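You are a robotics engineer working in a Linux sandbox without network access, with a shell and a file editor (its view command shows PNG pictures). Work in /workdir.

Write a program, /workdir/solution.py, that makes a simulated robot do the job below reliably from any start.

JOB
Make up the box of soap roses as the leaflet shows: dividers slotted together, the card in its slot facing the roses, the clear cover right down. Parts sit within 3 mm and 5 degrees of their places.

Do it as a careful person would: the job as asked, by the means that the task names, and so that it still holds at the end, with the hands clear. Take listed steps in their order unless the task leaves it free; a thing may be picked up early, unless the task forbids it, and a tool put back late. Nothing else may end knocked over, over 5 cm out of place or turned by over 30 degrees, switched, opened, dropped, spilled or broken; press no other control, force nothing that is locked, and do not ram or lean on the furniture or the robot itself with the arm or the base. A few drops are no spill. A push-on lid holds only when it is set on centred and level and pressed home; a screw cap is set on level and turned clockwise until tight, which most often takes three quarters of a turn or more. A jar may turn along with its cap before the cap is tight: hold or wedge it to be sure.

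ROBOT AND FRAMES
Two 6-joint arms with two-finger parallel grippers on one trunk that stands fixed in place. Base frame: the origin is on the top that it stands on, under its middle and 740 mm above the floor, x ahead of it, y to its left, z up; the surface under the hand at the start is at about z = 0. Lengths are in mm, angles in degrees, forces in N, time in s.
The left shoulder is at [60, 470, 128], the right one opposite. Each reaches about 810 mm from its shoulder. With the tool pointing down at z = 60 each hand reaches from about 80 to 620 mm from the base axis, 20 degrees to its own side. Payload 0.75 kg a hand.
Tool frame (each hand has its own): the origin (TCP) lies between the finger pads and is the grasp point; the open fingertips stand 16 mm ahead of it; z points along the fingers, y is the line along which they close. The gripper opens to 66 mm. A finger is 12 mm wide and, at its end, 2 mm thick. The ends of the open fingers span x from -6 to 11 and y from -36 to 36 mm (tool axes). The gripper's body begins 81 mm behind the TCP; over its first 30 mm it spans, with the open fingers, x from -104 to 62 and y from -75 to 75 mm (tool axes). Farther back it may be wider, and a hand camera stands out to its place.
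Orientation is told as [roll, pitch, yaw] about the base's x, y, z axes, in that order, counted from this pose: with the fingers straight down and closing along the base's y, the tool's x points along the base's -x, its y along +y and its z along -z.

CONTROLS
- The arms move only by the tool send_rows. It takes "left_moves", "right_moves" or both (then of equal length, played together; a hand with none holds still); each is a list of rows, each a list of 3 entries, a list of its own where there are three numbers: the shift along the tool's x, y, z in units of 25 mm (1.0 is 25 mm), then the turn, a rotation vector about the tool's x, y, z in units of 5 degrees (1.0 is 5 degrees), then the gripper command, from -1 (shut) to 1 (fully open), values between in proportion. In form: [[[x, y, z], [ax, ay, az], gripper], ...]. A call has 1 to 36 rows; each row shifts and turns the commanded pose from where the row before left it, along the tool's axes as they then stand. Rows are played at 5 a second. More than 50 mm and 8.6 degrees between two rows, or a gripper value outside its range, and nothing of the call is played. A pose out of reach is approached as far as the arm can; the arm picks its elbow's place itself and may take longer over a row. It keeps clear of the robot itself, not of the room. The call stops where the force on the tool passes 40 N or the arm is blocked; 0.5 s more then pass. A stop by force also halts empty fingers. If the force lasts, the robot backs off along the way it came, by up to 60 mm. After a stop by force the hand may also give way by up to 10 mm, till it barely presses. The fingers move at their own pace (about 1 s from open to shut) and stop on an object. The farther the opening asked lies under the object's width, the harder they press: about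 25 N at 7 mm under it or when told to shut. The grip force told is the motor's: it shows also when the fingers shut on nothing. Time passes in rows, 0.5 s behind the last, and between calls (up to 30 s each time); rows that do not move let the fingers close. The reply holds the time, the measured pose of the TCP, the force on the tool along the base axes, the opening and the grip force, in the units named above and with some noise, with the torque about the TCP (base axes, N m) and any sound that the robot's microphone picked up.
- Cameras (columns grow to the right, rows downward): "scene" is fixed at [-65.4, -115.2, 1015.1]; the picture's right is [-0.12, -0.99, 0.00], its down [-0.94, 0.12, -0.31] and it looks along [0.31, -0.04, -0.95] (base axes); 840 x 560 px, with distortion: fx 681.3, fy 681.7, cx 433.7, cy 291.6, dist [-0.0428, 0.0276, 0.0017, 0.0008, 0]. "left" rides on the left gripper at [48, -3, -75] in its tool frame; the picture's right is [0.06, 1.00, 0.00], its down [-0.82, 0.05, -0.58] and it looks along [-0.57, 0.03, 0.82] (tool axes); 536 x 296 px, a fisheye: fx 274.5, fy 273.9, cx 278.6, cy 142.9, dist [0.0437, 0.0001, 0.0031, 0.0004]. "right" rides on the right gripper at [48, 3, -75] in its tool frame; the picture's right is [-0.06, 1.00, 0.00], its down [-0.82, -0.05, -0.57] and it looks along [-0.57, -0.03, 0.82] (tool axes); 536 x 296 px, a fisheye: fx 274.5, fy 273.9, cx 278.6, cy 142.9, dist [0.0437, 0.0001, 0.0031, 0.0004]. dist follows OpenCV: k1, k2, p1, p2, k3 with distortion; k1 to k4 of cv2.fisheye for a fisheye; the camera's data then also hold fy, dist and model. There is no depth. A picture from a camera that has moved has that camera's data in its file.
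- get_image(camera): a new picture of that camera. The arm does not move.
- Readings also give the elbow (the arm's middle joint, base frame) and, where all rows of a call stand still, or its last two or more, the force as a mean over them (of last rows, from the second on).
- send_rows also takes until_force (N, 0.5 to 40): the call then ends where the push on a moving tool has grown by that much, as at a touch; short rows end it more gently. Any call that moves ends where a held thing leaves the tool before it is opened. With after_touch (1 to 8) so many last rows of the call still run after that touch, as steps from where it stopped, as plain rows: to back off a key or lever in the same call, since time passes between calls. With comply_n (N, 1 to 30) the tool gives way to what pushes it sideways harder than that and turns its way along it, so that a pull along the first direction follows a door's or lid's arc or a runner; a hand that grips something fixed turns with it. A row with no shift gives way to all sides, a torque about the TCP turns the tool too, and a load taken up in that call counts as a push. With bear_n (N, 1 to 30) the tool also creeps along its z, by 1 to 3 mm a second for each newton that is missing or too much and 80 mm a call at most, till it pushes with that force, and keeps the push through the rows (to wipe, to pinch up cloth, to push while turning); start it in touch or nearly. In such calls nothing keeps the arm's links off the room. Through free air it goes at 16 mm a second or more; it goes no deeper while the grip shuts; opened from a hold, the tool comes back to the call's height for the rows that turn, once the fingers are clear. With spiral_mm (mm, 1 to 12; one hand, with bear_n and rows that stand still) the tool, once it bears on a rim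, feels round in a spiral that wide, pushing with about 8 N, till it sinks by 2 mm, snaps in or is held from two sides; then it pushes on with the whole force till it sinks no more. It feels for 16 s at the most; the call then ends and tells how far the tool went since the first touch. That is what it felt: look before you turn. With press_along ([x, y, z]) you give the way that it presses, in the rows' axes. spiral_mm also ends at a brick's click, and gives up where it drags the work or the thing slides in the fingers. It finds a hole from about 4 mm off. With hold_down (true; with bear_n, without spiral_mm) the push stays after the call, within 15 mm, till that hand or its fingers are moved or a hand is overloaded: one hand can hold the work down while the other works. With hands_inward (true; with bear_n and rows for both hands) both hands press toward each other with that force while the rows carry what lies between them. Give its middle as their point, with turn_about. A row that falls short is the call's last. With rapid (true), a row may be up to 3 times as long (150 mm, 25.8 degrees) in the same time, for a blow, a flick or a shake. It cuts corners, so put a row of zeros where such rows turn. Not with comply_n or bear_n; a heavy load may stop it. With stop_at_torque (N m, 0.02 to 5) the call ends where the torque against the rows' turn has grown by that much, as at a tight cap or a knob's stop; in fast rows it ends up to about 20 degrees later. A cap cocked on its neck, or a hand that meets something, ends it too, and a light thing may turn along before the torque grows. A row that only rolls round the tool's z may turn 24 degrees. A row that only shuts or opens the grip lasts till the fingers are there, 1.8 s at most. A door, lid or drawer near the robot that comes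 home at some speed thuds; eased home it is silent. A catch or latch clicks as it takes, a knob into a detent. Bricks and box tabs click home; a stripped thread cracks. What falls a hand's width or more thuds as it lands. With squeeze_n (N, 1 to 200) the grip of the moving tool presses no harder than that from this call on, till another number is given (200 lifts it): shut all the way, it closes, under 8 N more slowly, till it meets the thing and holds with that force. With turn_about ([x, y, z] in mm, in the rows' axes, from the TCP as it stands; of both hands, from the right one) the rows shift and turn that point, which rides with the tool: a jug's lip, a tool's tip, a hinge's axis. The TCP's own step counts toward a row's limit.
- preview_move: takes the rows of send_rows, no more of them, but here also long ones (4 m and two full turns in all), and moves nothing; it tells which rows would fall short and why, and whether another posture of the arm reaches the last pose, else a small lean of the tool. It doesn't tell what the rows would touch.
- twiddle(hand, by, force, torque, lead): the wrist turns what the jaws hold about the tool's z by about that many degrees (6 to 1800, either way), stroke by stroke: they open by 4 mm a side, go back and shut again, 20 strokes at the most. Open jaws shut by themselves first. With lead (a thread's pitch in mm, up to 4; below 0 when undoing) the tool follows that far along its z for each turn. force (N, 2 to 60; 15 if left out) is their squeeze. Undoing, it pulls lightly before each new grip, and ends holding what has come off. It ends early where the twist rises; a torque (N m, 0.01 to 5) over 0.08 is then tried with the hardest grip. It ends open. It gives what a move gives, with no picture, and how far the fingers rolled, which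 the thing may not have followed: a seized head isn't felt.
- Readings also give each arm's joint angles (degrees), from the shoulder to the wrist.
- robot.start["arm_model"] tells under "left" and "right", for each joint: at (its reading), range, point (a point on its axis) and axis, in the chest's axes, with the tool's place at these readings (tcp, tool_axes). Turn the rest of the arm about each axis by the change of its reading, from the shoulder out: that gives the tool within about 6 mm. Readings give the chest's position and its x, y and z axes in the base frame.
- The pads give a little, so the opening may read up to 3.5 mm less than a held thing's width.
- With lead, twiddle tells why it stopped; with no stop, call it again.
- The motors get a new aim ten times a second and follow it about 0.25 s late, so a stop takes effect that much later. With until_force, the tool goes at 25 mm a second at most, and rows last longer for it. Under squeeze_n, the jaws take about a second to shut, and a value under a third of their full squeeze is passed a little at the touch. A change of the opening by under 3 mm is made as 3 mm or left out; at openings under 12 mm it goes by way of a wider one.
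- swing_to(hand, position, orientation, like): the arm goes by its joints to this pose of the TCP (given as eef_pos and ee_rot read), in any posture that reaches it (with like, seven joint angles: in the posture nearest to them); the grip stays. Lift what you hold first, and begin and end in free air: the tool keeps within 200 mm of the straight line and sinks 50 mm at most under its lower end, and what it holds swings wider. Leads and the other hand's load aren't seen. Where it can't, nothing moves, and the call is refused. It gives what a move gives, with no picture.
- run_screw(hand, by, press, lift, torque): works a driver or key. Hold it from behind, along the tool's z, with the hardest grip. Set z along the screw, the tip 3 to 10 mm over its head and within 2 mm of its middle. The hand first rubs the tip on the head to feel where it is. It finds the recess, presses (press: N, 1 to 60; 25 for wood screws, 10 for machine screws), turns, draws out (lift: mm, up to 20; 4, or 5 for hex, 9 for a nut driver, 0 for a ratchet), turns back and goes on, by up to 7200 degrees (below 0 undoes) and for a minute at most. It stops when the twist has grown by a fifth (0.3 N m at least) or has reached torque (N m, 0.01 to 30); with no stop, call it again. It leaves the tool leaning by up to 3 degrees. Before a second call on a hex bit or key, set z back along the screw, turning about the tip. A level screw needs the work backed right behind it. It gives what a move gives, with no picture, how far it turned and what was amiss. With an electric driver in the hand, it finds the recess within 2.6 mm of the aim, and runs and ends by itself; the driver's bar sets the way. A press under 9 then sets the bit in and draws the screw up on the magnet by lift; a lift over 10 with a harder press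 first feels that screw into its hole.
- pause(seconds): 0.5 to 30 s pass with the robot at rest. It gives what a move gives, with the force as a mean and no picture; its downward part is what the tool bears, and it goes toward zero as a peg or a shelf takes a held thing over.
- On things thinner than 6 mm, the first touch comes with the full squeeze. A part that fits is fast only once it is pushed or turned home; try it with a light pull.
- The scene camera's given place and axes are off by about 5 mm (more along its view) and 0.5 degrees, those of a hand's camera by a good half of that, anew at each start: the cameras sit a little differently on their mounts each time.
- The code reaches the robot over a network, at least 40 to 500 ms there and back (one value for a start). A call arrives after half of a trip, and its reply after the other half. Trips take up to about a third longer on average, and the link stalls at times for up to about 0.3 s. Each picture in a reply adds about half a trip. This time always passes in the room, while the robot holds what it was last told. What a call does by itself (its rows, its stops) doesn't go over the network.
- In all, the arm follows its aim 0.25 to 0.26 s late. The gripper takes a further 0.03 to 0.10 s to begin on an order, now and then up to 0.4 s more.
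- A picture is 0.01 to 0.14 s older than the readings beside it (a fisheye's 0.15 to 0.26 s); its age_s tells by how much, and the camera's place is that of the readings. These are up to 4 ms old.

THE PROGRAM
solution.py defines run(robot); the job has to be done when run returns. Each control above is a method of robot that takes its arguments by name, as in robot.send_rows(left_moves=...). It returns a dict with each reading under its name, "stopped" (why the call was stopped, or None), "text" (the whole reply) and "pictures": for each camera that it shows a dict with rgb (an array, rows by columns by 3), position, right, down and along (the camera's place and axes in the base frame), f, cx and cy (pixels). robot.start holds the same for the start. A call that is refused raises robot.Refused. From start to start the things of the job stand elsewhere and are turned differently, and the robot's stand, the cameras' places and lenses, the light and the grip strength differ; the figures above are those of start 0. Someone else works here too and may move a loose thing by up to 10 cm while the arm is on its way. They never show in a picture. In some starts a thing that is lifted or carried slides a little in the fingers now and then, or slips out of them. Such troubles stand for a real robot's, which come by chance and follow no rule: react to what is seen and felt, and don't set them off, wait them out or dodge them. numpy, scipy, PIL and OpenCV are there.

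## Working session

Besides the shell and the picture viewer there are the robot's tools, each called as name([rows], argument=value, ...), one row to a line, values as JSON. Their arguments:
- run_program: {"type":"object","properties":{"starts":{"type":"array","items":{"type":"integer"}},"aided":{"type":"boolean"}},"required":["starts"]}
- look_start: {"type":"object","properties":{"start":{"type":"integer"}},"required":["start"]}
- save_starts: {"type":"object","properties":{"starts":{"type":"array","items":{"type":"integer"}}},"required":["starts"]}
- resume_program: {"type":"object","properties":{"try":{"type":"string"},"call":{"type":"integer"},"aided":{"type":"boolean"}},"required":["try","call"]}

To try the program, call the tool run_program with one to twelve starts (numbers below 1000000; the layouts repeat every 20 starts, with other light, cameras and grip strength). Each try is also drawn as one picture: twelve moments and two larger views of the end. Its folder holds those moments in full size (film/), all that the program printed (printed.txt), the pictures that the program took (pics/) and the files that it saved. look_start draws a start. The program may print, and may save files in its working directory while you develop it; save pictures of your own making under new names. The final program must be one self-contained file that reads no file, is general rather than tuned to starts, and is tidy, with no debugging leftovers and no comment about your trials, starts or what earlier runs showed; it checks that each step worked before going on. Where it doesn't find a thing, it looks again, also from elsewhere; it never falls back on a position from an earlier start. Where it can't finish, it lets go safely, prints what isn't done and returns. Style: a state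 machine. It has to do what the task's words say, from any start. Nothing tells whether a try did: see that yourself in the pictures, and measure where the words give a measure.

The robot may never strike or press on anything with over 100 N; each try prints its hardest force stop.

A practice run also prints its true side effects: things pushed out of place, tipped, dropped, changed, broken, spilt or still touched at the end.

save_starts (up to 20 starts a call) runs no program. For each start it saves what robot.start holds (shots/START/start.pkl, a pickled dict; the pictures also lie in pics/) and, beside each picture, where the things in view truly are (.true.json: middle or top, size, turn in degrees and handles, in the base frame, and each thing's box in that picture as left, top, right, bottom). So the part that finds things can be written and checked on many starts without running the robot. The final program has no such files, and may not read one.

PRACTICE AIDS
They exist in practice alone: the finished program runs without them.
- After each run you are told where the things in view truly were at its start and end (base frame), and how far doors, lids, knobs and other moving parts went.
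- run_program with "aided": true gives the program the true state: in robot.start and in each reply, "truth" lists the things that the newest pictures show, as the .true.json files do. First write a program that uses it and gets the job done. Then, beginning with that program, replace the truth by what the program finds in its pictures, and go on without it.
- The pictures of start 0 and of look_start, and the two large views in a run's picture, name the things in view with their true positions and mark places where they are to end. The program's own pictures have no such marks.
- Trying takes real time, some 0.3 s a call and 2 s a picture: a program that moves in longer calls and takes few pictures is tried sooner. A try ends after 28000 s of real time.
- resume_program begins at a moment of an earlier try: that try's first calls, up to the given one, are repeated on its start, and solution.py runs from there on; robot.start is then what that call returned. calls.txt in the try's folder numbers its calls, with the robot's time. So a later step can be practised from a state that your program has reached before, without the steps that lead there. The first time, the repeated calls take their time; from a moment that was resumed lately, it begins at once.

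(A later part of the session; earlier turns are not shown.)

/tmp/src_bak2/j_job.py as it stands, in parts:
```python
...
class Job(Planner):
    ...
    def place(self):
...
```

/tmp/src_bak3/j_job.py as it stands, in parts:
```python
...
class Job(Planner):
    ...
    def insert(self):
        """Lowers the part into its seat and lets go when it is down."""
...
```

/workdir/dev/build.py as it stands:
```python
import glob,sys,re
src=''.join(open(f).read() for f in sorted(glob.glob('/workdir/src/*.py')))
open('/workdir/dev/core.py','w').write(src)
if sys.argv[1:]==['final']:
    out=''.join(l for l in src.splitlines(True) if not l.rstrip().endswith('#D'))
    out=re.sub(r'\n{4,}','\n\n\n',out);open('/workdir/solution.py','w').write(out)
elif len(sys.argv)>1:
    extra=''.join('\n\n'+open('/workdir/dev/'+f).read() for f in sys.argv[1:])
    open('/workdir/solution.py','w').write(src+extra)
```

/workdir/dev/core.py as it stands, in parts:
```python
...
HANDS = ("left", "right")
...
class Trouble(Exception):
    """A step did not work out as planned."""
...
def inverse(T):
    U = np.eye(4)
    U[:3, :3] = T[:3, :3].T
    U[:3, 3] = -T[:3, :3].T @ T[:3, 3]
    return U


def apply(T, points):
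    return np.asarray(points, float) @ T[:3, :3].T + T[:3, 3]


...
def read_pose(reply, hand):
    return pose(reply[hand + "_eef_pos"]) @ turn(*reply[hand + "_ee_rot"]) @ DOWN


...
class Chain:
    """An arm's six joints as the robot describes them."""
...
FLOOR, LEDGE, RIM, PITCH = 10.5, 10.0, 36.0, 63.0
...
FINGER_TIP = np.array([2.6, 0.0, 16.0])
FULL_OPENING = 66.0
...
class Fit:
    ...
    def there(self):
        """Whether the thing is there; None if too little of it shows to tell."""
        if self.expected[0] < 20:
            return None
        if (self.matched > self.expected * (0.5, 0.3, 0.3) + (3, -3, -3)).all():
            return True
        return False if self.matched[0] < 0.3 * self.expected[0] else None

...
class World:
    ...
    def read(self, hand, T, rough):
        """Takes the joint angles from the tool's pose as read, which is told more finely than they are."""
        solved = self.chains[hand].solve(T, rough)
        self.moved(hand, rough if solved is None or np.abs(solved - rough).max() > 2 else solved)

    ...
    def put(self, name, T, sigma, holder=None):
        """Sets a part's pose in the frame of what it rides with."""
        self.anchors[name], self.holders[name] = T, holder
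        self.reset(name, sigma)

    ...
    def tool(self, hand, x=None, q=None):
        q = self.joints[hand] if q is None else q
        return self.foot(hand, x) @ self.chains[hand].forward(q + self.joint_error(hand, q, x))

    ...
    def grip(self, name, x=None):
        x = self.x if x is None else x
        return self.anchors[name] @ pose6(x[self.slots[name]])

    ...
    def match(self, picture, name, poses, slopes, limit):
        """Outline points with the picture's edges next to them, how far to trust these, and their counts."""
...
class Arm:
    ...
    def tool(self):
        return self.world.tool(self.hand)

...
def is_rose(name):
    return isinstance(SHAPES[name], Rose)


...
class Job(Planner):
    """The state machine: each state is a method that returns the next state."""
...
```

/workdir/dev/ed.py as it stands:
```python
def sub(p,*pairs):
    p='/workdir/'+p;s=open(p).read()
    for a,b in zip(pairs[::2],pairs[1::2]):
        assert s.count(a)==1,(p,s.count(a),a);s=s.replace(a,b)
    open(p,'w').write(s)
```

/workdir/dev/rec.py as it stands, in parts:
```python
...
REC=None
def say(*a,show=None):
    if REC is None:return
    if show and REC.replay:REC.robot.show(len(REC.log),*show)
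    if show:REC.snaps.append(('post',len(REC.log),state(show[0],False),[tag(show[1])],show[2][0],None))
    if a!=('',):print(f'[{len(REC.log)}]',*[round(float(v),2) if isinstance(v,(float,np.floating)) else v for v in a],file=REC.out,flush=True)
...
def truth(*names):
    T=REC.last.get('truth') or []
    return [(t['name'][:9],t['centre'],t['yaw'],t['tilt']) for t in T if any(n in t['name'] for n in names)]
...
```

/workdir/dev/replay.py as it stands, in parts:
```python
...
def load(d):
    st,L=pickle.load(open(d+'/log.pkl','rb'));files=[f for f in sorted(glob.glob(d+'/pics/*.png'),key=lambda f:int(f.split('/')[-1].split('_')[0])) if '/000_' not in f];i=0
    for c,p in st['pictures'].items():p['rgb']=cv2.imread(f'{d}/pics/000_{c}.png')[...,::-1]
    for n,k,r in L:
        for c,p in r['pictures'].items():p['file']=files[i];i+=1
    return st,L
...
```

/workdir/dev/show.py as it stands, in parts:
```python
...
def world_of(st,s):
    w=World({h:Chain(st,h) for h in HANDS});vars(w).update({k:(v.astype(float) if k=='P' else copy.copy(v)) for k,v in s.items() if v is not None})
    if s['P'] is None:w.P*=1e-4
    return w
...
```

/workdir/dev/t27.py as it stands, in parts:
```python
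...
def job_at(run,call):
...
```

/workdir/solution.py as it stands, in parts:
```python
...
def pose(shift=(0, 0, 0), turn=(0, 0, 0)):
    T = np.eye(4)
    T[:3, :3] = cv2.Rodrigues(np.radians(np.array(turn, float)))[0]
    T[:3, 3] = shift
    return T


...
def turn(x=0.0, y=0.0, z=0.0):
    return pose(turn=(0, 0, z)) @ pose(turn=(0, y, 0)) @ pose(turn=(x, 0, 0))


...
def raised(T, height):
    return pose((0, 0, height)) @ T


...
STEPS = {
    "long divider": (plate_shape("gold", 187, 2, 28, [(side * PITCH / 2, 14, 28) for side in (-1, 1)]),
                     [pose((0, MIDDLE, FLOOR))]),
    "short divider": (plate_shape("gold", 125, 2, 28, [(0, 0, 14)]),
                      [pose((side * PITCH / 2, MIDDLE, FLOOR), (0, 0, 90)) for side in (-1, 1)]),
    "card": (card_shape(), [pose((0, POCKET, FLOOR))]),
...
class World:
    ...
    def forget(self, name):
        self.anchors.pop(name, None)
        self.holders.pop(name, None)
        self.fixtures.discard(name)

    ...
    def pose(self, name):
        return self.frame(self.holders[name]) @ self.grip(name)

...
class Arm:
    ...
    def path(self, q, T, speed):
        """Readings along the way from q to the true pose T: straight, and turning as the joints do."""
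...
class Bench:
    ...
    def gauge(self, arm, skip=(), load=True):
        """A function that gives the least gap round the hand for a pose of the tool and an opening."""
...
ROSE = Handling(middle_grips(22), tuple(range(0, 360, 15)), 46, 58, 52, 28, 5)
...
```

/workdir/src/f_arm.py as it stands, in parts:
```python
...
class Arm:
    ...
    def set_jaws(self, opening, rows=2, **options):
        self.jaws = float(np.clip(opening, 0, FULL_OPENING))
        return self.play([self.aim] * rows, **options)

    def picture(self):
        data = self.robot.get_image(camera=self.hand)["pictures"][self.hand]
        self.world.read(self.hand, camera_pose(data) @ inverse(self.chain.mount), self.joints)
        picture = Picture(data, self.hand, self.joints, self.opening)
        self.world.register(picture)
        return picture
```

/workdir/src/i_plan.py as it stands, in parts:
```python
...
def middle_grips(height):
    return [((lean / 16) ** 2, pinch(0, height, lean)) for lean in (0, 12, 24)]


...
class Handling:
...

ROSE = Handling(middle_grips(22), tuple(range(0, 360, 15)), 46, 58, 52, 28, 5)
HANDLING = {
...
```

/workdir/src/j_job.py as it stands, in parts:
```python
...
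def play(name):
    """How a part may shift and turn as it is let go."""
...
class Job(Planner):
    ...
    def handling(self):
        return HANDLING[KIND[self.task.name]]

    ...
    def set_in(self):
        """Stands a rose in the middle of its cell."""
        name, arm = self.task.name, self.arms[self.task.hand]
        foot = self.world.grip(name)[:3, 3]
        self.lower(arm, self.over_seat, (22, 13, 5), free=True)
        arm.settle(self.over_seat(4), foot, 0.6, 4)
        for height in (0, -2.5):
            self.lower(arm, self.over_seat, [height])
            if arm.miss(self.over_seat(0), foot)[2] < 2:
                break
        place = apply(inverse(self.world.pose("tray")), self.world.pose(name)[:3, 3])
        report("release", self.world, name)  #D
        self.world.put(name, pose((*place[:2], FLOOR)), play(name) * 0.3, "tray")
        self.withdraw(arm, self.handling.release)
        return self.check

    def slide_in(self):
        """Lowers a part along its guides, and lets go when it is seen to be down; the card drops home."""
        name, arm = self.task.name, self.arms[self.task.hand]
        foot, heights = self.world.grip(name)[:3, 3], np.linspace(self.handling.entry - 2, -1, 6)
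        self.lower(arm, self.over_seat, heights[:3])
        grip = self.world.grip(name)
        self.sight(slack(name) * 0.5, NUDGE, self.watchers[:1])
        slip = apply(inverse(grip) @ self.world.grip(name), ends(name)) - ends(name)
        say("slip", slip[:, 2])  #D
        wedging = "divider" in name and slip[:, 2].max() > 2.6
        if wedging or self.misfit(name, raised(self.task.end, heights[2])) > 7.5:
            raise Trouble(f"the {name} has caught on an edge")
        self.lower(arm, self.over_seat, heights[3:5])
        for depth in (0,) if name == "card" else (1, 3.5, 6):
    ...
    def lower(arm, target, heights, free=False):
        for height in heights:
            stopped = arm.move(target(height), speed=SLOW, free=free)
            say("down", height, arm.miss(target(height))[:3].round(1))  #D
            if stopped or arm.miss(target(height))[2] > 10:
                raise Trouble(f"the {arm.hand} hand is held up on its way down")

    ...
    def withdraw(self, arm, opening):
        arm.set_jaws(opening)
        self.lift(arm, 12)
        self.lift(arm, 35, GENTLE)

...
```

View /workdir/dev/a.png

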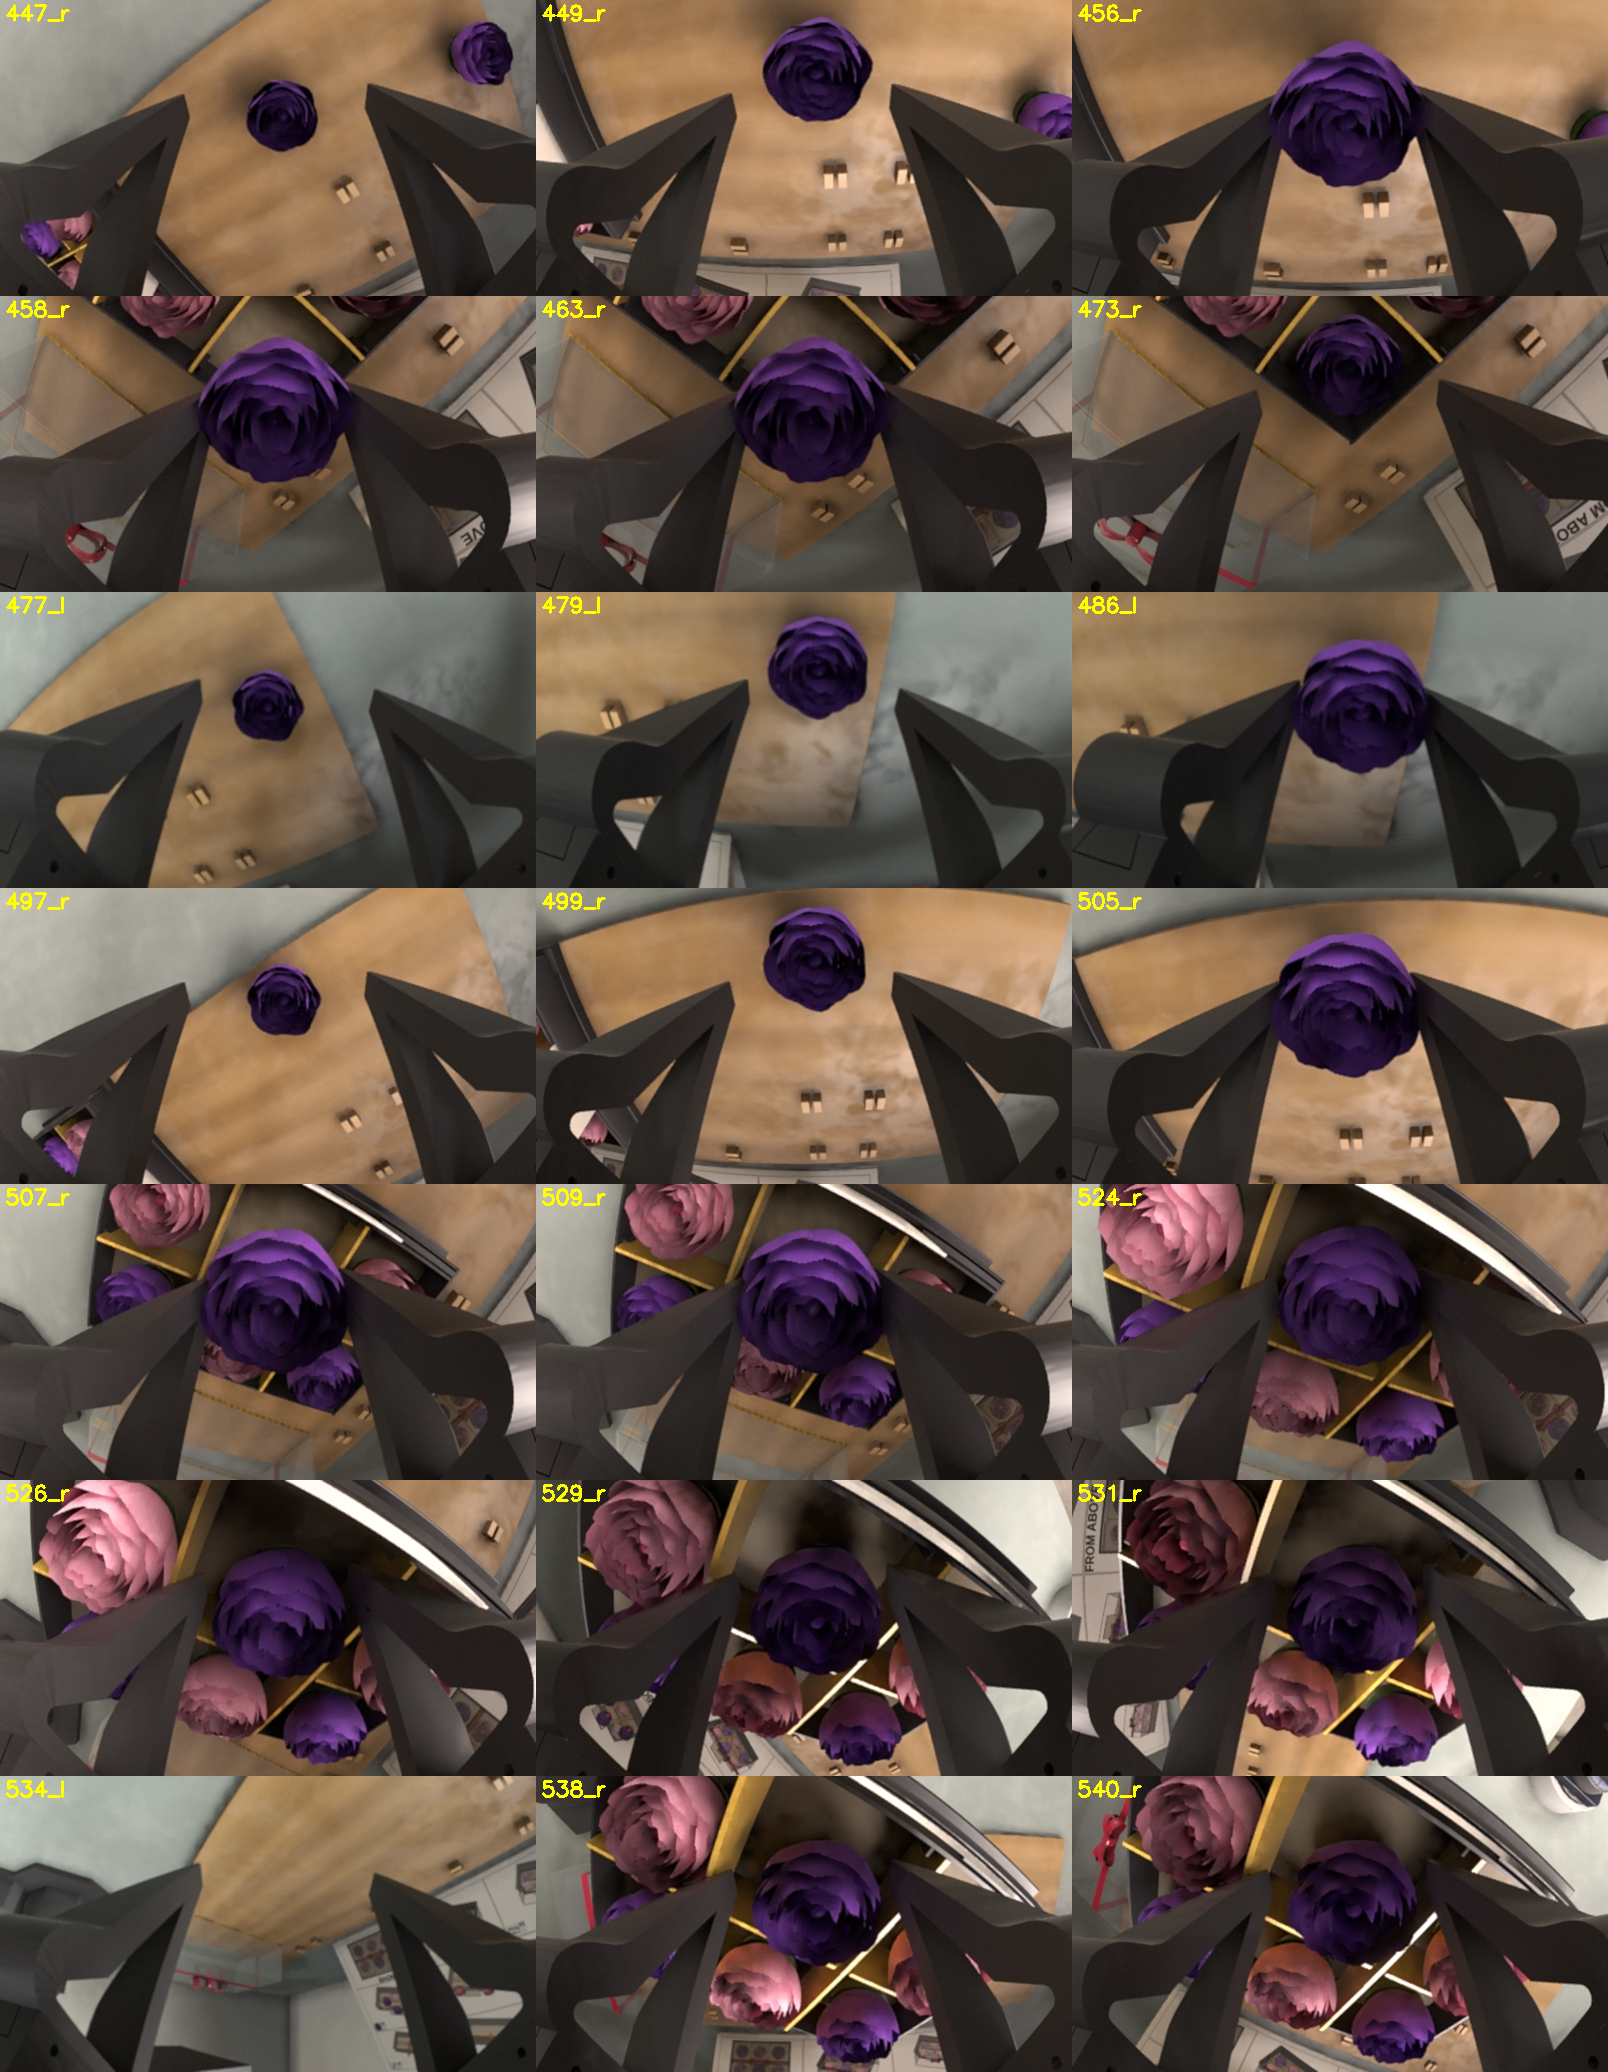

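```bash
cd /workdir && export OMP_NUM_THREADS=1 OPENBLAS_NUM_THREADS=1 && for n in 463 473 507 509 524 526; do echo $n $(cut -c1-140 runs/025_start211/pics/${n}_right.json); done; cp solution.py /tmp/final_025.py; python dev/build.py && cat > /tmp/t.py <<'E'
import sys;sys.path.insert(0,'/workdir/dev')
from t27 import *
j=job_at('024_start108',446);arm=j.arms['left'];w=j.world
w.forget('purple rose 3');w.forget('purple rose 2');w.forget('cover')
print(list(w.anchors))
gap=j.gauge(arm,['right'],load=False)
for si,seat in enumerate(STEPS['purple rose'][1]):
  print('seat',seat[:2,3])
  for c,g in ROSE.grips:
    print(' lean',round(c,1),' '.join(f"{spin}:{gap(w.pose('tray')@seat@turn(z=spin)@g,52):.1f}/{gap(raised(w.pose('tray')@seat@turn(z=spin)@g,-3),52):.1f}" for spin in ROSE.spins if gap(w.pose('tray')@seat@turn(z=spin)@g,52)>0.5))
E
python /tmp/t.py
```

```text
463 {"position": [349.1, -249.0, 159.9], "right": [0.7919, 0.609, -0.045], "down": [0.5094, -0.618, 0.5989], "along": [0.337, -0.4972, -0.7995],
473 {"position": [350.4, -248.4, 167.7], "right": [0.7915, 0.6096, -0.0422], "down": [0.5065, -0.6159, 0.6034], "along": [0.3419, -0.4989, -0.79
507 {"position": [300.9, -177.7, 174.6], "right": [0.9241, 0.3817, -0.0193], "down": [0.3159, -0.7345, 0.6005], "along": [0.215, -0.5611, -0.799
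509 {"position": [303.4, -175.3, 160.7], "right": [0.9238, 0.382, -0.0257], "down": [0.3194, -0.7317, 0.6021], "along": [0.2113, -0.5645, -0.798
524 {"position": [301.7, -177.0, 163.2], "right": [0.9224, 0.3848, -0.033], "down": [0.3246, -0.7261, 0.6062], "along": [0.2093, -0.5699, -0.794
526 {"position": [302.4, -187.6, 222.9], "right": [0.895, 0.443, -0.0516], "down": [0.4343, -0.8395, 0.3266], "along": [0.1014, -0.3147, -0.9438
['tray', 'long divider', 'short divider 1', 'short divider 2', 'card', 'pink rose 1', 'pink rose 2', 'pink rose 3', 'purple rose 1']
seat [ 0. 29.]
 lean 0.0 240:0.8/-0.7 300:1.2/-0.3
 lean 0.6 60:0.6/-0.8
 lean 2.2 45:1.1/-0.4 135:0.7/-0.0
seat [-63. -35.]
 lean 0.0 0:0.5/-0.6 30:1.0/-0.5 45:3.5/2.2 60:1.3/-0.2 90:0.8/-0.4 120:1.7/0.4 135:3.5/2.2 150:1.0/-0.5 180:0.5/-0.6 210:1.5/0.2 225:4.3/3.1 240:1.8/0.5 270:0.8/-0.4 300:1.3/-0.2 315:3.8/2.5 330:1.5/0.2
 lean 0.6 0:0.5/-0.6 15:0.6/0.1 30:1.5/0.1 45:4.4/3.1 60:1.5/0.1 75:0.6/0.1 90:0.6/-0.3 120:0.6/-0.4 135:2.9/1.3 150:1.5/0.1 165:0.6/0.1 210:0.5/-0.6 225:2.7/1.0 240:0.6/-0.3 270:0.6/-0.4 285:0.6/0.1 300:1.5/0.1 315:2.7/1.0
 lean 2.2 30:1.0/-0.8 45:2.5/0.6 60:1.0/-0.8 135:1.1/0.1 150:1.0/-0.8 225:0.9/-0.2 300:1.0/-0.8 315:0.9/-0.2
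seat [ 63. -35.]
 lean 0.0 30:0.9/-0.6 45:3.3/2.0 60:1.3/0.1 120:1.0/-0.5 135:3.2/2.0 150:0.9/-0.6 210:1.3/0.1 225:3.5/2.3 240:0.9/-0.6 330:1.3/0.0
 lean 0.6 30:1.5/0.1 45:2.6/0.9 60:0.7/-0.7 105:0.6/0.0 135:4.4/3.1 150:1.5/0.1 225:2.5/0.9 240:1.5/0.1 255:0.6/-0.0 300:0.8/-0.6 315:2.5/0.9
 lean 2.2 30:1.0/-0.8 45:1.1/-0.3 150:1.0/-0.8 225:0.7/-0.3 240:1.0/-0.8 315:0.7/-0.3
```

```bash
cd /workdir && export OMP_NUM_THREADS=1 OPENBLAS_NUM_THREADS=1 && cat > /tmp/u.py <<'E'
import sys,glob,re;sys.path.insert(0,'/workdir/dev')
from replay import *
rows=[]
for d in sorted(glob.glob('/workdir/runs/02[1-4]_*')):
    st,L=load(d)
    for line in open(d+'/debug.txt'):
        m=re.match(r'\[(\d+)\] release (\w+ rose \d) \[([^\]]*)\] (\S+) r(\S+) p(\S+)',line)
        if m:
            c=int(m[1]);n,k,r=L[c];h='left' if 'left_moves' in k else 'right'
            before=L[c-1][2]
            p=np.array(m[3].split(),float)
            rows.append((d[-12:],c,p[0],p[1],p[2],float(m[4]),before[h+'_gripper_width'],r[h+'_gripper_width'],r[h+'_grip_force'],L[c+1][2][h+'_gripper_width'],L[c+1][2][h+'_grip_force']))
a=np.array([r[2:] for r in rows]);print(len(a))
off=np.abs((a[:,3]%90)-45);print('off diag',np.histogram(off,[0,7,22,50])[0])
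for i,n in enumerate('x y z yaw before open force open2 force2'.split()):print(n,np.percentile(a[:,i],[0,1,10,50,90,99,100]).round(1))
for r,o in zip(rows,off):
    if o>7 or r[8]>2:print(r)
E
python /tmp/u.py
```

```text
315
off diag [298  16   1]
x [-64.5 -64.2 -63.3   0.1  63.1  64.2  64.5]
y [-36.9 -35.9 -35.3 -32.4  29.6  30.2  30.5]
z [29.4 30.  30.6 31.4 32.5 32.8 33. ]
yaw [-60.2 -60.  -45.1  44.8  45.1  60.   89.9]
before [43.4 43.5 43.7 44.3 44.9 45.1 45.1]
open [48.4 49.5 51.5 51.9 52.3 52.6 52.6]
force [0.  0.  0.  0.1 0.1 0.2 0.2]
open2 [51.4 51.5 51.6 51.9 52.3 52.6 52.6]
force2 [0.  0.  0.  0.1 0.1 0.2 0.2]
('/021_start62', 406, np.float64(-1.2), np.float64(29.2), np.float64(31.9), -60.2, 43.5, 51.6, 0.1, 51.6, 0.1)
('/021_start69', 462, np.float64(0.1), np.float64(30.4), np.float64(33.0), 89.9, 44.6, 51.5, 0.0, 51.5, 0.1)
('/021_start71', 456, np.float64(0.9), np.float64(29.1), np.float64(31.6), -60.0, 44.7, 51.5, 0.0, 51.7, 0.0)
('/021_start75', 421, np.float64(-0.6), np.float64(28.5), np.float64(32.3), 60.0, 44.2, 52.0, 0.0, 52.2, 0.0)
('/021_start78', 508, np.float64(-1.6), np.float64(28.1), np.float64(32.4), 59.7, 45.0, 51.8, 0.1, 52.1, 0.2)
('/022_start75', 442, np.float64(0.7), np.float64(29.1), np.float64(31.8), 60.0, 44.5, 52.2, 0.0, 52.5, 0.0)
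('/022_start83', 418, np.float64(-0.2), np.float64(28.9), np.float64(32.1), 60.0, 43.6, 51.5, 0.1, 51.5, 0.1)
('/022_start88', 410, np.float64(-0.9), np.float64(29.5), np.float64(30.9), 60.0, 44.1, 52.1, 0.1, 52.1, 0.2)
('/023_start91', 447, np.float64(-0.3), np.float64(29.7), np.float64(31.2), -60.0, 44.2, 52.1, 0.0, 52.1, 0.1)
('/023_start92', 440, np.float64(0.7), np.float64(29.6), np.float64(31.0), -59.9, 44.9, 50.7, 0.0, 51.8, 0.1)
('/023_start95', 415, np.float64(0.1), np.float64(29.2), np.float64(31.4), -60.2, 44.7, 51.7, 0.2, 51.7, 0.1)
('/023_start98', 457, np.float64(0.0), np.float64(30.1), np.float64(31.4), -60.1, 43.8, 51.4, 0.0, 51.7, 0.1)
('/023_start99', 478, np.float64(-0.0), np.float64(29.9), np.float64(30.4), 59.9, 44.9, 51.5, 0.0, 51.9, 0.1)
('024_start103', 428, np.float64(1.6), np.float64(29.4), np.float64(30.9), 59.9, 44.5, 51.6, 0.1, 51.6, 0.1)
('024_start109', 455, np.float64(0.0), np.float64(29.1), np.float64(31.5), 60.1, 43.7, 51.7, 0.0, 51.7, 0.1)
('024_start111', 486, np.float64(0.5), np.float64(29.7), np.float64(31.4), -59.9, 44.0, 52.0, 0.1, 52.0, 0.1)
('024_start119', 426, np.float64(-0.4), np.float64(29.5), np.float64(31.5), 59.9, 44.5, 51.4, 0.0, 51.7, 0.1)
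```

```bash
cd /workdir && export OMP_NUM_THREADS=1 OPENBLAS_NUM_THREADS=1 && cat > /tmp/u.py <<'E'
import sys,glob,re;sys.path.insert(0,'/workdir/dev')
from t27 import *
rows=[]
for d in sorted(glob.glob('/workdir/runs/02[34]_*')):
    st,L=load(d)
    for line in open(d+'/debug.txt'):
        m=re.match(r'\[(\d+)\] release (\w+ rose \d) \[([^\]]*)\] (\S+) r(\S+) p(\S+)',line)
        if m:
            c=int(m[1]);n,k,r=L[c];h='left' if 'left_moves' in k else 'right'
            p=np.array(m[3].split(),float)
            if abs(p[0])>10 or p[1]<0:continue
            j=job_at(d.split('/')[-1],c);w=j.world;rr=L[c-1][2];w.read(h,read_pose(rr,h),np.array(rr[h+'_joint angles'])[Chain.JOINTS]);arm=j.arms[h]
            U=inverse(w.pose('tray'))@arm.tool
            g=j.gauge(arm,[m[2],*HANDS],load=False);g2=j.gauge(arm,[m[2],'card',*HANDS],load=False)
            print(d[-12:],c,m[4],'tip',apply(U,FINGER_TIP).round(1),'lean %.0f'%np.degrees(np.arccos(-U[2,2])),'gap',[round(float(g(arm.tool,o)),1) for o in (52,49)],'no card',[round(float(g2(arm.tool,o)),1) for o in (52,49)])
E
python /tmp/u.py; python - <<'E'
import json,glob
t=json.load(open(glob.glob('/workdir/shots/*/pics/*right*.true.json')[0]));t=t if isinstance(t,list) else t.get('things',t)
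print([x for x in t if 'rose' in x['name']][:2])
E
```

```text
023_start100 483 -45.0 tip [-0.8 28.9 32.5] lean 24 gap [1.0, 1.5] no card [1.0, 1.5]
023_start101 491 45.1 tip [ 0.8 29.6 28.5] lean 12 gap [0.7, 1.5] no card [1.7, 2.0]
023_start104 457 -45.0 tip [-0.1 28.8 29.4] lean 24 gap [-0.3, 0.3] no card [-0.3, 0.3]
/023_start91 447 -60.0 tip [ 0.1 29.  30.3] lean 0 gap [-0.1, 1.0] no card [-0.1, 1.0]
/023_start92 440 -59.9 tip [ 0.1 30.6 28.6] lean 0 gap [-0.6, 0.7] no card [-0.6, 0.7]
/023_start93 422 -45.0 tip [-1.  29.9 32.9] lean 24 gap [1.7, 2.4] no card [1.7, 2.4]
/023_start94 628 45.2 tip [-0.2 29.1 30.2] lean 24 gap [-0.5, 0.6] no card [-0.5, 0.6]
/023_start95 415 -60.2 tip [ 0.1 29.1 31.3] lean 0 gap [0.7, 1.5] no card [0.7, 1.8]
/023_start96 398 -44.9 tip [ 0.4 28.7 28.2] lean 24 gap [-0.7, -0.8] no card [-0.7, -0.8]
/023_start97 442 44.9 tip [ 1.3 29.5 28.3] lean 12 gap [-0.3, 0.7] no card [1.5, 1.8]
/023_start98 457 -60.1 tip [ 0.7 28.9 29.8] lean 12 gap [-0.5, -0.2] no card [-0.5, -0.2]
/023_start99 478 59.9 tip [ 0.4 30.8 28.5] lean 0 gap [-0.2, 0.7] no card [-0.2, 0.9]
024_start102 416 45.3 tip [ 0.6 29.4 33.6] lean 24 gap [1.9, 2.4] no card [1.9, 2.4]
024_start103 428 59.9 tip [ 1.9 29.7 31.4] lean 1 gap [-0.6, 0.7] no card [-0.6, 0.7]
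024_start105 429 -45.1 tip [-0.1 28.5 31.9] lean 24 gap [0.3, 0.7] no card [0.3, 0.7]
024_start106 422 44.8 tip [ 0.7 29.6 30.6] lean 24 gap [0.6, 1.2] no card [0.6, 1.2]
024_start107 404 45.0 tip [ 2.  30.4 30.6] lean 24 gap [1.4, 1.5] no card [1.4, 1.5]
024_start109 455 60.1 tip [ 0.3 29.9 32.6] lean 0 gap [0.8, 2.1] no card [0.8, 2.1]
024_start110 449 -45.0 tip [-0.2 29.7 30.8] lean 24 gap [-0.3, 0.8] no card [-0.3, 0.8]
024_start111 486 -59.9 tip [ 0.9 28.8 30.4] lean 0 gap [-0.1, 0.0] no card [-0.1, 0.0]
024_start114 438 -44.8 tip [ 0.4 29.  32.3] lean 24 gap [0.5, 0.7] no card [0.5, 0.7]
024_start119 426 59.9 tip [-0.8 29.1 29.7] lean 0 gap [-0.5, 0.2] no card [-0.5, 0.2]
024_start120 404 45.1 tip [ 1.9 30.2 34.2] lean 13 gap [1.7, 2.4] no card [4.2, 5.0]
[{'name': 'pink soap rose', 'centre': [247.0, 123.0, 30.0], 'size': [46.0, 46.0, 41.0], 'yaw': -98.0, 'tilt': 0, 'foot_top_z': [9.0, 50.0], 'box': [399, -33, 459, 25]}, {'name': 'purple soap rose', 'centre': [256.0, 192.0, 29.0], 'size': [46.0, 46.0, 41.0], 'yaw': -48.0, 'tilt': 0, 'foot_top_z': [9.0, 50.0], 'box': [453, -15, 510, 42]}]
```

```bash
cd /workdir && export OMP_NUM_THREADS=1 OPENBLAS_NUM_THREADS=1 && cat > /tmp/u.py <<'E'
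import sys,glob,re;sys.path.insert(0,'/workdir/dev')
from t27 import *
rows=[]
for d in sorted(glob.glob('/workdir/runs/02[1-4]_*')):
    name=None;snaps=pickle.load(open(d+'/snaps.pkl','rb'));st,L=load(d)
    for line in open(d+'/debug.txt'):
        if m:=re.match(r'\[(\d+)\] before grip (\w+ rose \d)',line):name=m[2]
        elif 'before grip' in line:name=None
        if name and (m:=re.match(r'\[(\d+)\] at grip \[([^\]]*)\]',line)):at=float(m[2].split()[2])
        if name and (m:=re.match(r'\[(\d+)\] shut (\S+) \[([^\]]*)\]',line)):width=float(m[2]);sh=float(m[3].split()[2])
        if name and (m:=re.match(r'\[(\d+)\] release (\w+ rose \d) \[([^\]]*)\]',line)):
            c=int(m[1]);n,k,r=L[c];h='left' if 'left_moves' in k else 'right'
            w=world_of(st,[s for s in snaps if s[1]<=c][-1][2]);rr=L[c-1][2]
            if w.holders.get(name)!=h:continue
            hg=apply(inverse(w.grip(name)),FINGER_TIP)[2]
            w.read(h,read_pose(rr,h),np.array(rr[h+'_joint angles'])[Chain.JOINTS])
            tip=apply(inverse(w.pose('tray'))@w.tool(h),FINGER_TIP)[2]-FLOOR
            rows.append((at,sh,width,hg,tip,rr[h+'_gripper_width'],np.degrees(np.arccos(-w.tool(h)[2,2]))))
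a=np.array(rows);print(len(a))
for i,n in enumerate('at shut width held_height tip_release width_rel lean'.split()):print(n,np.percentile(a[:,i],[0,1,10,50,90,99,100]).round(1))
for lo in range(17,27):
    s=a[(a[:,3]>=lo)&(a[:,3]<lo+1)]
    if len(s):print(lo,len(s),s[:,2].mean().round(2),s[:,2].min(),s[:,5].mean().round(2),(s[:,4]-s[:,3]).mean().round(2))
E
python /tmp/u.py
```

```text
315
at [-4.7 -2.1 -1.2  0.2  1.2  1.9  2. ]
shut [-4.8 -4.5 -2.9 -1.3  0.2  1.9  3.2]
width [43.4 43.5 43.7 44.3 44.9 45.1 45.2]
held_height [14.8 15.6 17.5 19.5 21.9 25.2 30.3]
tip_release [14.5 16.2 17.9 19.9 22.6 25.6 30.5]
width_rel [43.4 43.5 43.7 44.3 44.9 45.1 45.1]
lean [ 0.   0.   0.1  0.4 12.3 24.2 24.3]
17 35 44.37 43.5 44.32 0.72
18 61 44.29 43.6 44.28 0.4
19 75 44.31 43.5 44.29 0.49
20 57 44.42 43.6 44.39 0.5
21 36 44.24 43.4 44.2 0.18
22 13 44.35 43.5 44.34 0.69
23 12 44.5 43.7 44.42 0.35
24 1 43.9 43.9 43.9 1.59
25 2 43.95 43.8 43.65 0.05
26 1 43.6 43.6 43.6 1.72
```

```bash
cd /workdir && export OMP_NUM_THREADS=1 OPENBLAS_NUM_THREADS=1 && sed -i 's/rows.append((at,sh,width,hg,tip,rr\[h+._gripper_width.\],np.degrees(np.arccos(-w.tool(h)\[2,2\]))))/&;hg>23.5 and print(d,c,np.round(rows[-1],1))/' /tmp/u.py && python /tmp/u.py | head -12; grep -rl "truly, at the end" /workdir --include=* 2>/dev/null | head -3; ls /workdir
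```

```text
/workdir/runs/021_start74 323 [ 1.4  0.3 43.8 25.5 25.4 43.6  0.3]
/workdir/runs/021_start74 456 [ 0.8  3.2 44.9 23.8 23.6 44.9 12. ]
/workdir/runs/021_start79 270 [ 0.2 -2.5 43.9 24.4 26.  43.9  0.5]
/workdir/runs/022_start83 510 [ 0.4 -1.  43.6 26.3 28.  43.6  0.5]
/workdir/runs/022_start85 380 [-0.  -0.5 44.  23.9 24.8 43.8  0.1]
/workdir/runs/023_start93 386 [ 1.9  1.5 43.9 23.6 24.5 43.9  0.3]
/workdir/runs/023_start95 303 [ 0.2  1.6 43.9 30.3 30.5 43.9 12.1]
/workdir/runs/023_start99 386 [-0.1 -1.6 44.1 25.3 25.6 43.7 12. ]
/workdir/runs/024_start102 305 [ 1.9 -0.1 44.1 23.6 23.6 43.8  0.1]
315
at [-4.7 -2.1 -1.2  0.2  1.2  1.9  2. ]
shut [-4.8 -4.5 -2.9 -1.3  0.2  1.9  3.2]
dev
pics
runs
shots
solution.py
src
start0
```

```bash
cd /workdir && awk -F'[][]' '$2>275 && $2<312' runs/023_start95/debug.txt | grep -v confirm | cut -c1-160; echo;  awk -F'[][]' '$2>482 && $2<518' runs/022_start83/debug.txt | grep -v confirm | cut -c1-160
```

```text
[276] down 12 [-0.2  0.8 -0.2]
[277] down 4 [-0.1  1.7 -0.5]
[278] down -2 [1.1 1.7 1.1]
[281] == choose
[281] plan 2.22 pink rose 3 [63. 29.] right [  0.   0.  22.   0. -12.   0.] True
[281] == pick
[286] before grip pink rose 3 [ -38.1 -125.9   20.3] -32.0 r-0.1 p-0.1 true [ -38.1 -127.1   21. ] 75 t0 tray [ 224.7 -131.6 -148. ]
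[288] down 9 [-0.2  0.4  0. ]
[289] down 0 [ 1.  -2.5 -3.1]
[290] at grip [ 0.64  0.97  0.17 -0.04 -0.1   0.14]
[291] shut 43.9 [ 0.09  1.7   1.57  0.05  0.1  -0.04]
[293] lifted pink rose 3 [ -38.4 -126.4   39.1] -32.2 r-0.8 p0.1 true [ -38.1 -127.1   39. ] 74 t1 tray [ 224.7 -131.6 -148. ]
[293] == carry
[295] sight pink rose 3 [61.3 28.7 77.3] 44.7 r0.1 p-0.6 true [60.2 28.4 75. ] -31 t0 tray [ 224.6 -131.6 -148.1]
[295] == line_up
[298] sight pink rose 3 [63.4 27.9 66.2] 45.3 r0.1 p-0.2 true [62.4 28.2 65. ] -30 t0 tray [ 224.5 -131.6 -148.1]
[299] down 31 [ 0.1 -0.6  0.1]
[299] == set_in
[300] down 22 [ 0.3 -0.3  1. ]
[301] down 13 [-0.1 -0.4 -0.1]
[302] down 5 [-0.2  0.1  0.6]
[303] down 0 [-1.   1.8  0.2]
[303] release pink rose 3 [62.9 26.9 31.2] 45.3 r0.2 p-0.2 true [62.2 26.  30. ] -30 t0 tray [ 224.5 -131.6 -148.1]
[306] == check
[308] sight pink rose 3 [63.4 26.8 31. ] 0.0 r-0.0 p0.0 true [62.2 26.  31. ] -30 t0 tray [ 224.8 -131.3 -148.1]
[308] misfit pink rose 3 2.24
[308] == choose
[308] plan 1.54 purple rose 3 [-63. -35.] left [  0.   0.  22.   0. -12.   0.] True
[308] == pick

[483] down 0 [-0.4 -0.7  0.3]
[483] release pink rose 2 [63.8 28.7 31.3] 45.0 r0.1 p-0.1 true [63.6 29.1 31. ] 64 t0 tray [276.7 -38.2 -98.6]
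[486] == check
[488] sight pink rose 2 [63.9 29.2 31. ] 0.0 r0.0 p-0.0 true [63.6 29.1 31. ] 64 t0 tray [276.6 -38.  -98.7]
[488] misfit pink rose 2 0.89
[488] == choose
[488] plan 4.1 pink rose 3 [  0. -35.] right [ 0.  0. 22.  0.  0.  0.] True
[488] == pick
[492] before grip pink rose 3 [  1.1 -33.6  31. ] 0.0 r0.0 p-0.0 true [  1.8 -34.1  31. ] 60 t0 tray [276.5 -38.3 -98.5]
[494] down 9 [ 0.6 -0.4  0. ]
[495] down 0 [0.3 0.4 0.4]
[495] at grip [ 0.34  0.41  0.37  0.14 -0.14  0.5 ]
[496] shut 43.6 [ 0.46  0.08 -1.    0.03  0.03  0.4 ]
[498] lifted pink rose 3 [  0.3 -32.2  55.1] 45.4 r0.1 p0.2 true [  0.6 -33.2  54. ] 61 t0 tray [276.5 -38.3 -98.5]
[498] == carry
[500] sight pink rose 3 [ -1.3 -35.6  77.2] -45.0 r0.2 p0.1 true [ -0.9 -36.5  74. ] -30 t0 tray [276.5 -38.5 -98.4]
[500] == line_up
[502] sight pink rose 3 [ -1.  -35.1  66.8] -44.8 r0.2 p0.0 true [ -0.1 -35.4  64. ] -30 t0 tray [276.5 -38.5 -98.5]
[503] down 31 [ 0.2  0.1 -0.5]
[503] == set_in
[504] down 22 [ 0.5 -0.7  0.3]
[505] down 13 [ 0.5 -1.  -0.6]
[506] down 5 [0.9 0.4 1.6]
[510] down 0 [-0.7  1.   1.7]
[510] release pink rose 3 [ -1.  -35.8  32.7] -44.8 r-0.3 p0.4 true [ -1.1 -35.5  30. ] -30 t0 tray [276.5 -38.5 -98.5]
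[513] == check
[515] sight pink rose 3 [ -1.5 -36.3  31. ] 0.0 r-0.0 p0.0 true [ -1.1 -35.5  31. ] -30 t0 tray [276.5 -38.7 -98.4]
[515] misfit pink rose 3 2.0
[515] == choose
[515] == review
```

```bash
cd /workdir && export OMP_NUM_THREADS=1 OPENBLAS_NUM_THREADS=1 && python - <<'E'
import sys;sys.path.insert(0,'dev')
from ed import sub
sub('src/i_plan.py','ROSE = Handling(middle_grips(22)','ROSE = Handling(middle_grips(24.5)')
sub('src/j_job.py','''        self.world.put(name, pose((*place[:2], FLOOR)), play(name) * 0.3, "tray")
        self.withdraw(arm, self.handling.release)
        return self.check
''','''        self.world.put(name, pose((*place[:2], FLOOR)), play(name) * 0.3, "tray")
        return self.draw_out

    def draw_out(self):
        """Takes the fingers out of a rose's cell. If they cannot then open, the tray has come up on them."""
        arm = self.arms[self.task.hand]
        down, gap = arm.tool, self.gauge(arm, [self.task.name])
        roomy = [opening for opening in ROSE.release - np.r_[0, 1.5] if gap(down, opening) > 1.5]
        for opening in (max(roomy, default=ROSE.release - 3), ROSE.width + 1.5):
            say("let go", opening, gap(down, opening))  #D
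            self.withdraw(arm, opening)
            if arm.open_wide():
                return self.check
            self.lower(arm, lambda height: raised(down, height), (25, 10, 2))
        arm.set_jaws(ROSE.width)
        raise Trouble("the fingers stick in the tray")
''','''        self.withdraw(arm, self.handling.release)
        return self.check

    def check(self):
        """Measures how the part sits now that it is free; the card has to be seen face on for that."""
        task, name = self.task, self.task.name
        self.arms[task.hand].set_jaws(FULL_OPENING)
''','''        self.withdraw(arm, self.handling.release)
        arm.open_wide()
        return self.check

    def check(self):
        """Measures how the part sits now that it is free; the card has to be seen face on for that."""
        task, name = self.task, self.task.name
''')
sub('src/f_arm.py','''    def picture(self):''','''    def open_wide(self):
        """Opens the jaws fully; tells whether they got there."""
        for _ in range(2):
            self.set_jaws(FULL_OPENING)
            if self.opening > FULL_OPENING - 4:
                return True
        return False

    def picture(self):''')
E
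cat dev/build.py; cat dev/rec.py | head -60
```

```text
import glob,sys,re
src=''.join(open(f).read() for f in sorted(glob.glob('/workdir/src/*.py')))
open('/workdir/dev/core.py','w').write(src)
if sys.argv[1:]==['final']:
    out=''.join(l for l in src.splitlines(True) if not l.rstrip().endswith('#D'))
    out=re.sub(r'\n{4,}','\n\n\n',out);open('/workdir/solution.py','w').write(out)
elif len(sys.argv)>1:
    extra=''.join('\n\n'+open('/workdir/dev/'+f).read() for f in sys.argv[1:])
    open('/workdir/solution.py','w').write(src+extra)
import pickle,traceback,os,time
T0=time.time()
np.set_printoptions(precision=2,suppress=True,linewidth=200)
REC=None
def say(*a,show=None):
    if REC is None:return
    if show and REC.replay:REC.robot.show(len(REC.log),*show)
    if show:REC.snaps.append(('post',len(REC.log),state(show[0],False),[tag(show[1])],show[2][0],None))
    if a!=('',):print(f'[{len(REC.log)}]',*[round(float(v),2) if isinstance(v,(float,np.floating)) else v for v in a],file=REC.out,flush=True)
def state(w,full):return dict(x=w.x.copy(),P=w.P.astype('f4') if full else None,joints=dict(w.joints),anchors=dict(w.anchors),holders=dict(w.holders),fixtures=set(w.fixtures))
def tag(p):return (getattr(p,'call',0),p.hand,p.joints,p.opening)
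plain_confirm,plain_picture=Lookout.confirm,Arm.picture
def confirm(s,pictures,name,slack=None,guess=None):
    before=state(s.world,True);r=plain_confirm(s,pictures,name,slack,guess)
    if r is not True:REC.snaps.append(('pre',len(REC.log),before,[tag(p) for p in pictures],name,slack))
    return r
def picture(s):
    p=plain_picture(s);p.call=len(REC.log);return p
Lookout.confirm,Arm.picture=confirm,picture
def truth(*names):
    T=REC.last.get('truth') or []
    return [(t['name'][:9],t['centre'],t['yaw'],t['tilt']) for t in T if any(n in t['name'] for n in names)]
def in_tray(*names):
    T=REC.last.get('truth') or [];tr=[t for t in T if t['name']=='gift tray']
    if not tr:return None
    U=inverse(pose((*tr[0]['centre'][:2],9),(0,0,tr[0]['yaw'])))
    return [(t['name'][:9],apply(U,t['centre']).round(1).tolist(),float(wrap(t['yaw']-tr[0]['yaw'])),t['tilt']) for t in T if any(n in t['name'] for n in names) and norm(apply(U,t['centre'])[:2])<130]
def off_truth(name,T):
    key=KIND[name].split()[0];C=[t for t in REC.start.get('truth') or [] if key in t['name']]
    return np.round(min((T[:2,3]-t['centre'][:2] for t in C),key=norm)) if C else ''
def report(label,w,name):
    if REC is None:return
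    U=inverse(w.pose('tray'))@w.pose(name);c=apply(U,(0,0,{'cover':43.5,'card':29}.get(name,14 if 'div' in name else 20.5)));key=KIND[name].split()[0]
    T=REC.last.get('truth') or [];tr=[t for t in T if t['name']=='gift tray']
    if tr:REC.tray=tr[0]
    out=''
    if getattr(REC,'tray',None):
        V=inverse(pose((*REC.tray['centre'][:2],9),(0,0,REC.tray['yaw'])));C=[t for t in T if key in t['name']]
        if C:t=min(C,key=lambda t:norm(apply(V,t['centre'])-c));out=f"true {apply(V,t['centre']).round(1)} {wrap(t['yaw']-REC.tray['yaw'],180):.0f} t{t['tilt']}"
    say(label,name,c.round(1),f'{wrap(heading(U),180):.1f} r{np.degrees(U[2,1]):.1f} p{-np.degrees(U[2,0]):.1f}',out,'tray',twist(w.pose('tray'))[[0,1,5]].round(1))
class Recorder:
    def __init__(s,robot):
        global REC
        REC=s;s.robot=robot;s.start=robot.start;s.Refused=robot.Refused;s.log=[];s.snaps=[];s.last=robot.start
        s.replay=type(robot).__name__=='Replay';s.out=None if s.replay else open('debug.txt','w')
    def __getattr__(s,name):
        def call(**kw):
            t=time.time();r=getattr(s.robot,name)(**kw);r['real']=time.time()-t;s.log.append((name,kw,r));s.last=r
            if r.get('stopped'):say('   STOP',r['stopped'])
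            for line in r.get('text','').split('\n'):
                if 'sound' in line or 'hear' in line:say('   ',line[:200])
            return r
        return call
    def save(s):
        def slim(r):
            r=dict(r);r['pictures']={c:{k:v for k,v in p.items() if k!='rgb'} for c,p in (r.get('pictures') or {}).items()};return r
        if not s.replay:pickle.dump((slim(s.start),[(n,k,slim(r)) for n,k,r in s.log]),open('log.pkl','wb'));pickle.dump(s.snaps,open('snaps.pkl','wb'))
real_run=run
def run(robot):
    robot=Recorder(robot)
```

```bash
cd /workdir && export OMP_NUM_THREADS=1 OPENBLAS_NUM_THREADS=1 && cat > dev/wedge.py <<'E'
plain_withdraw=Job.withdraw
def forced(s,arm,opening):
    if is_rose(s.task.name) and s.world.holders[s.task.name]=='tray' and opening>48.5:
        gap=s.gauge(arm,[s.task.name,'card']);opening=next((o for o in range(53,67) if gap(arm.tool,o)<-2),66);say('forced',opening)
    plain_withdraw(s,arm,opening);say('after',arm.opening,REC.last[arm.hand+'_grip_force'],truth('tray'))
Job.withdraw=forced
E
python dev/build.py rec.py wedge.py && python -c "import solution"
```

```text
(no output)
```

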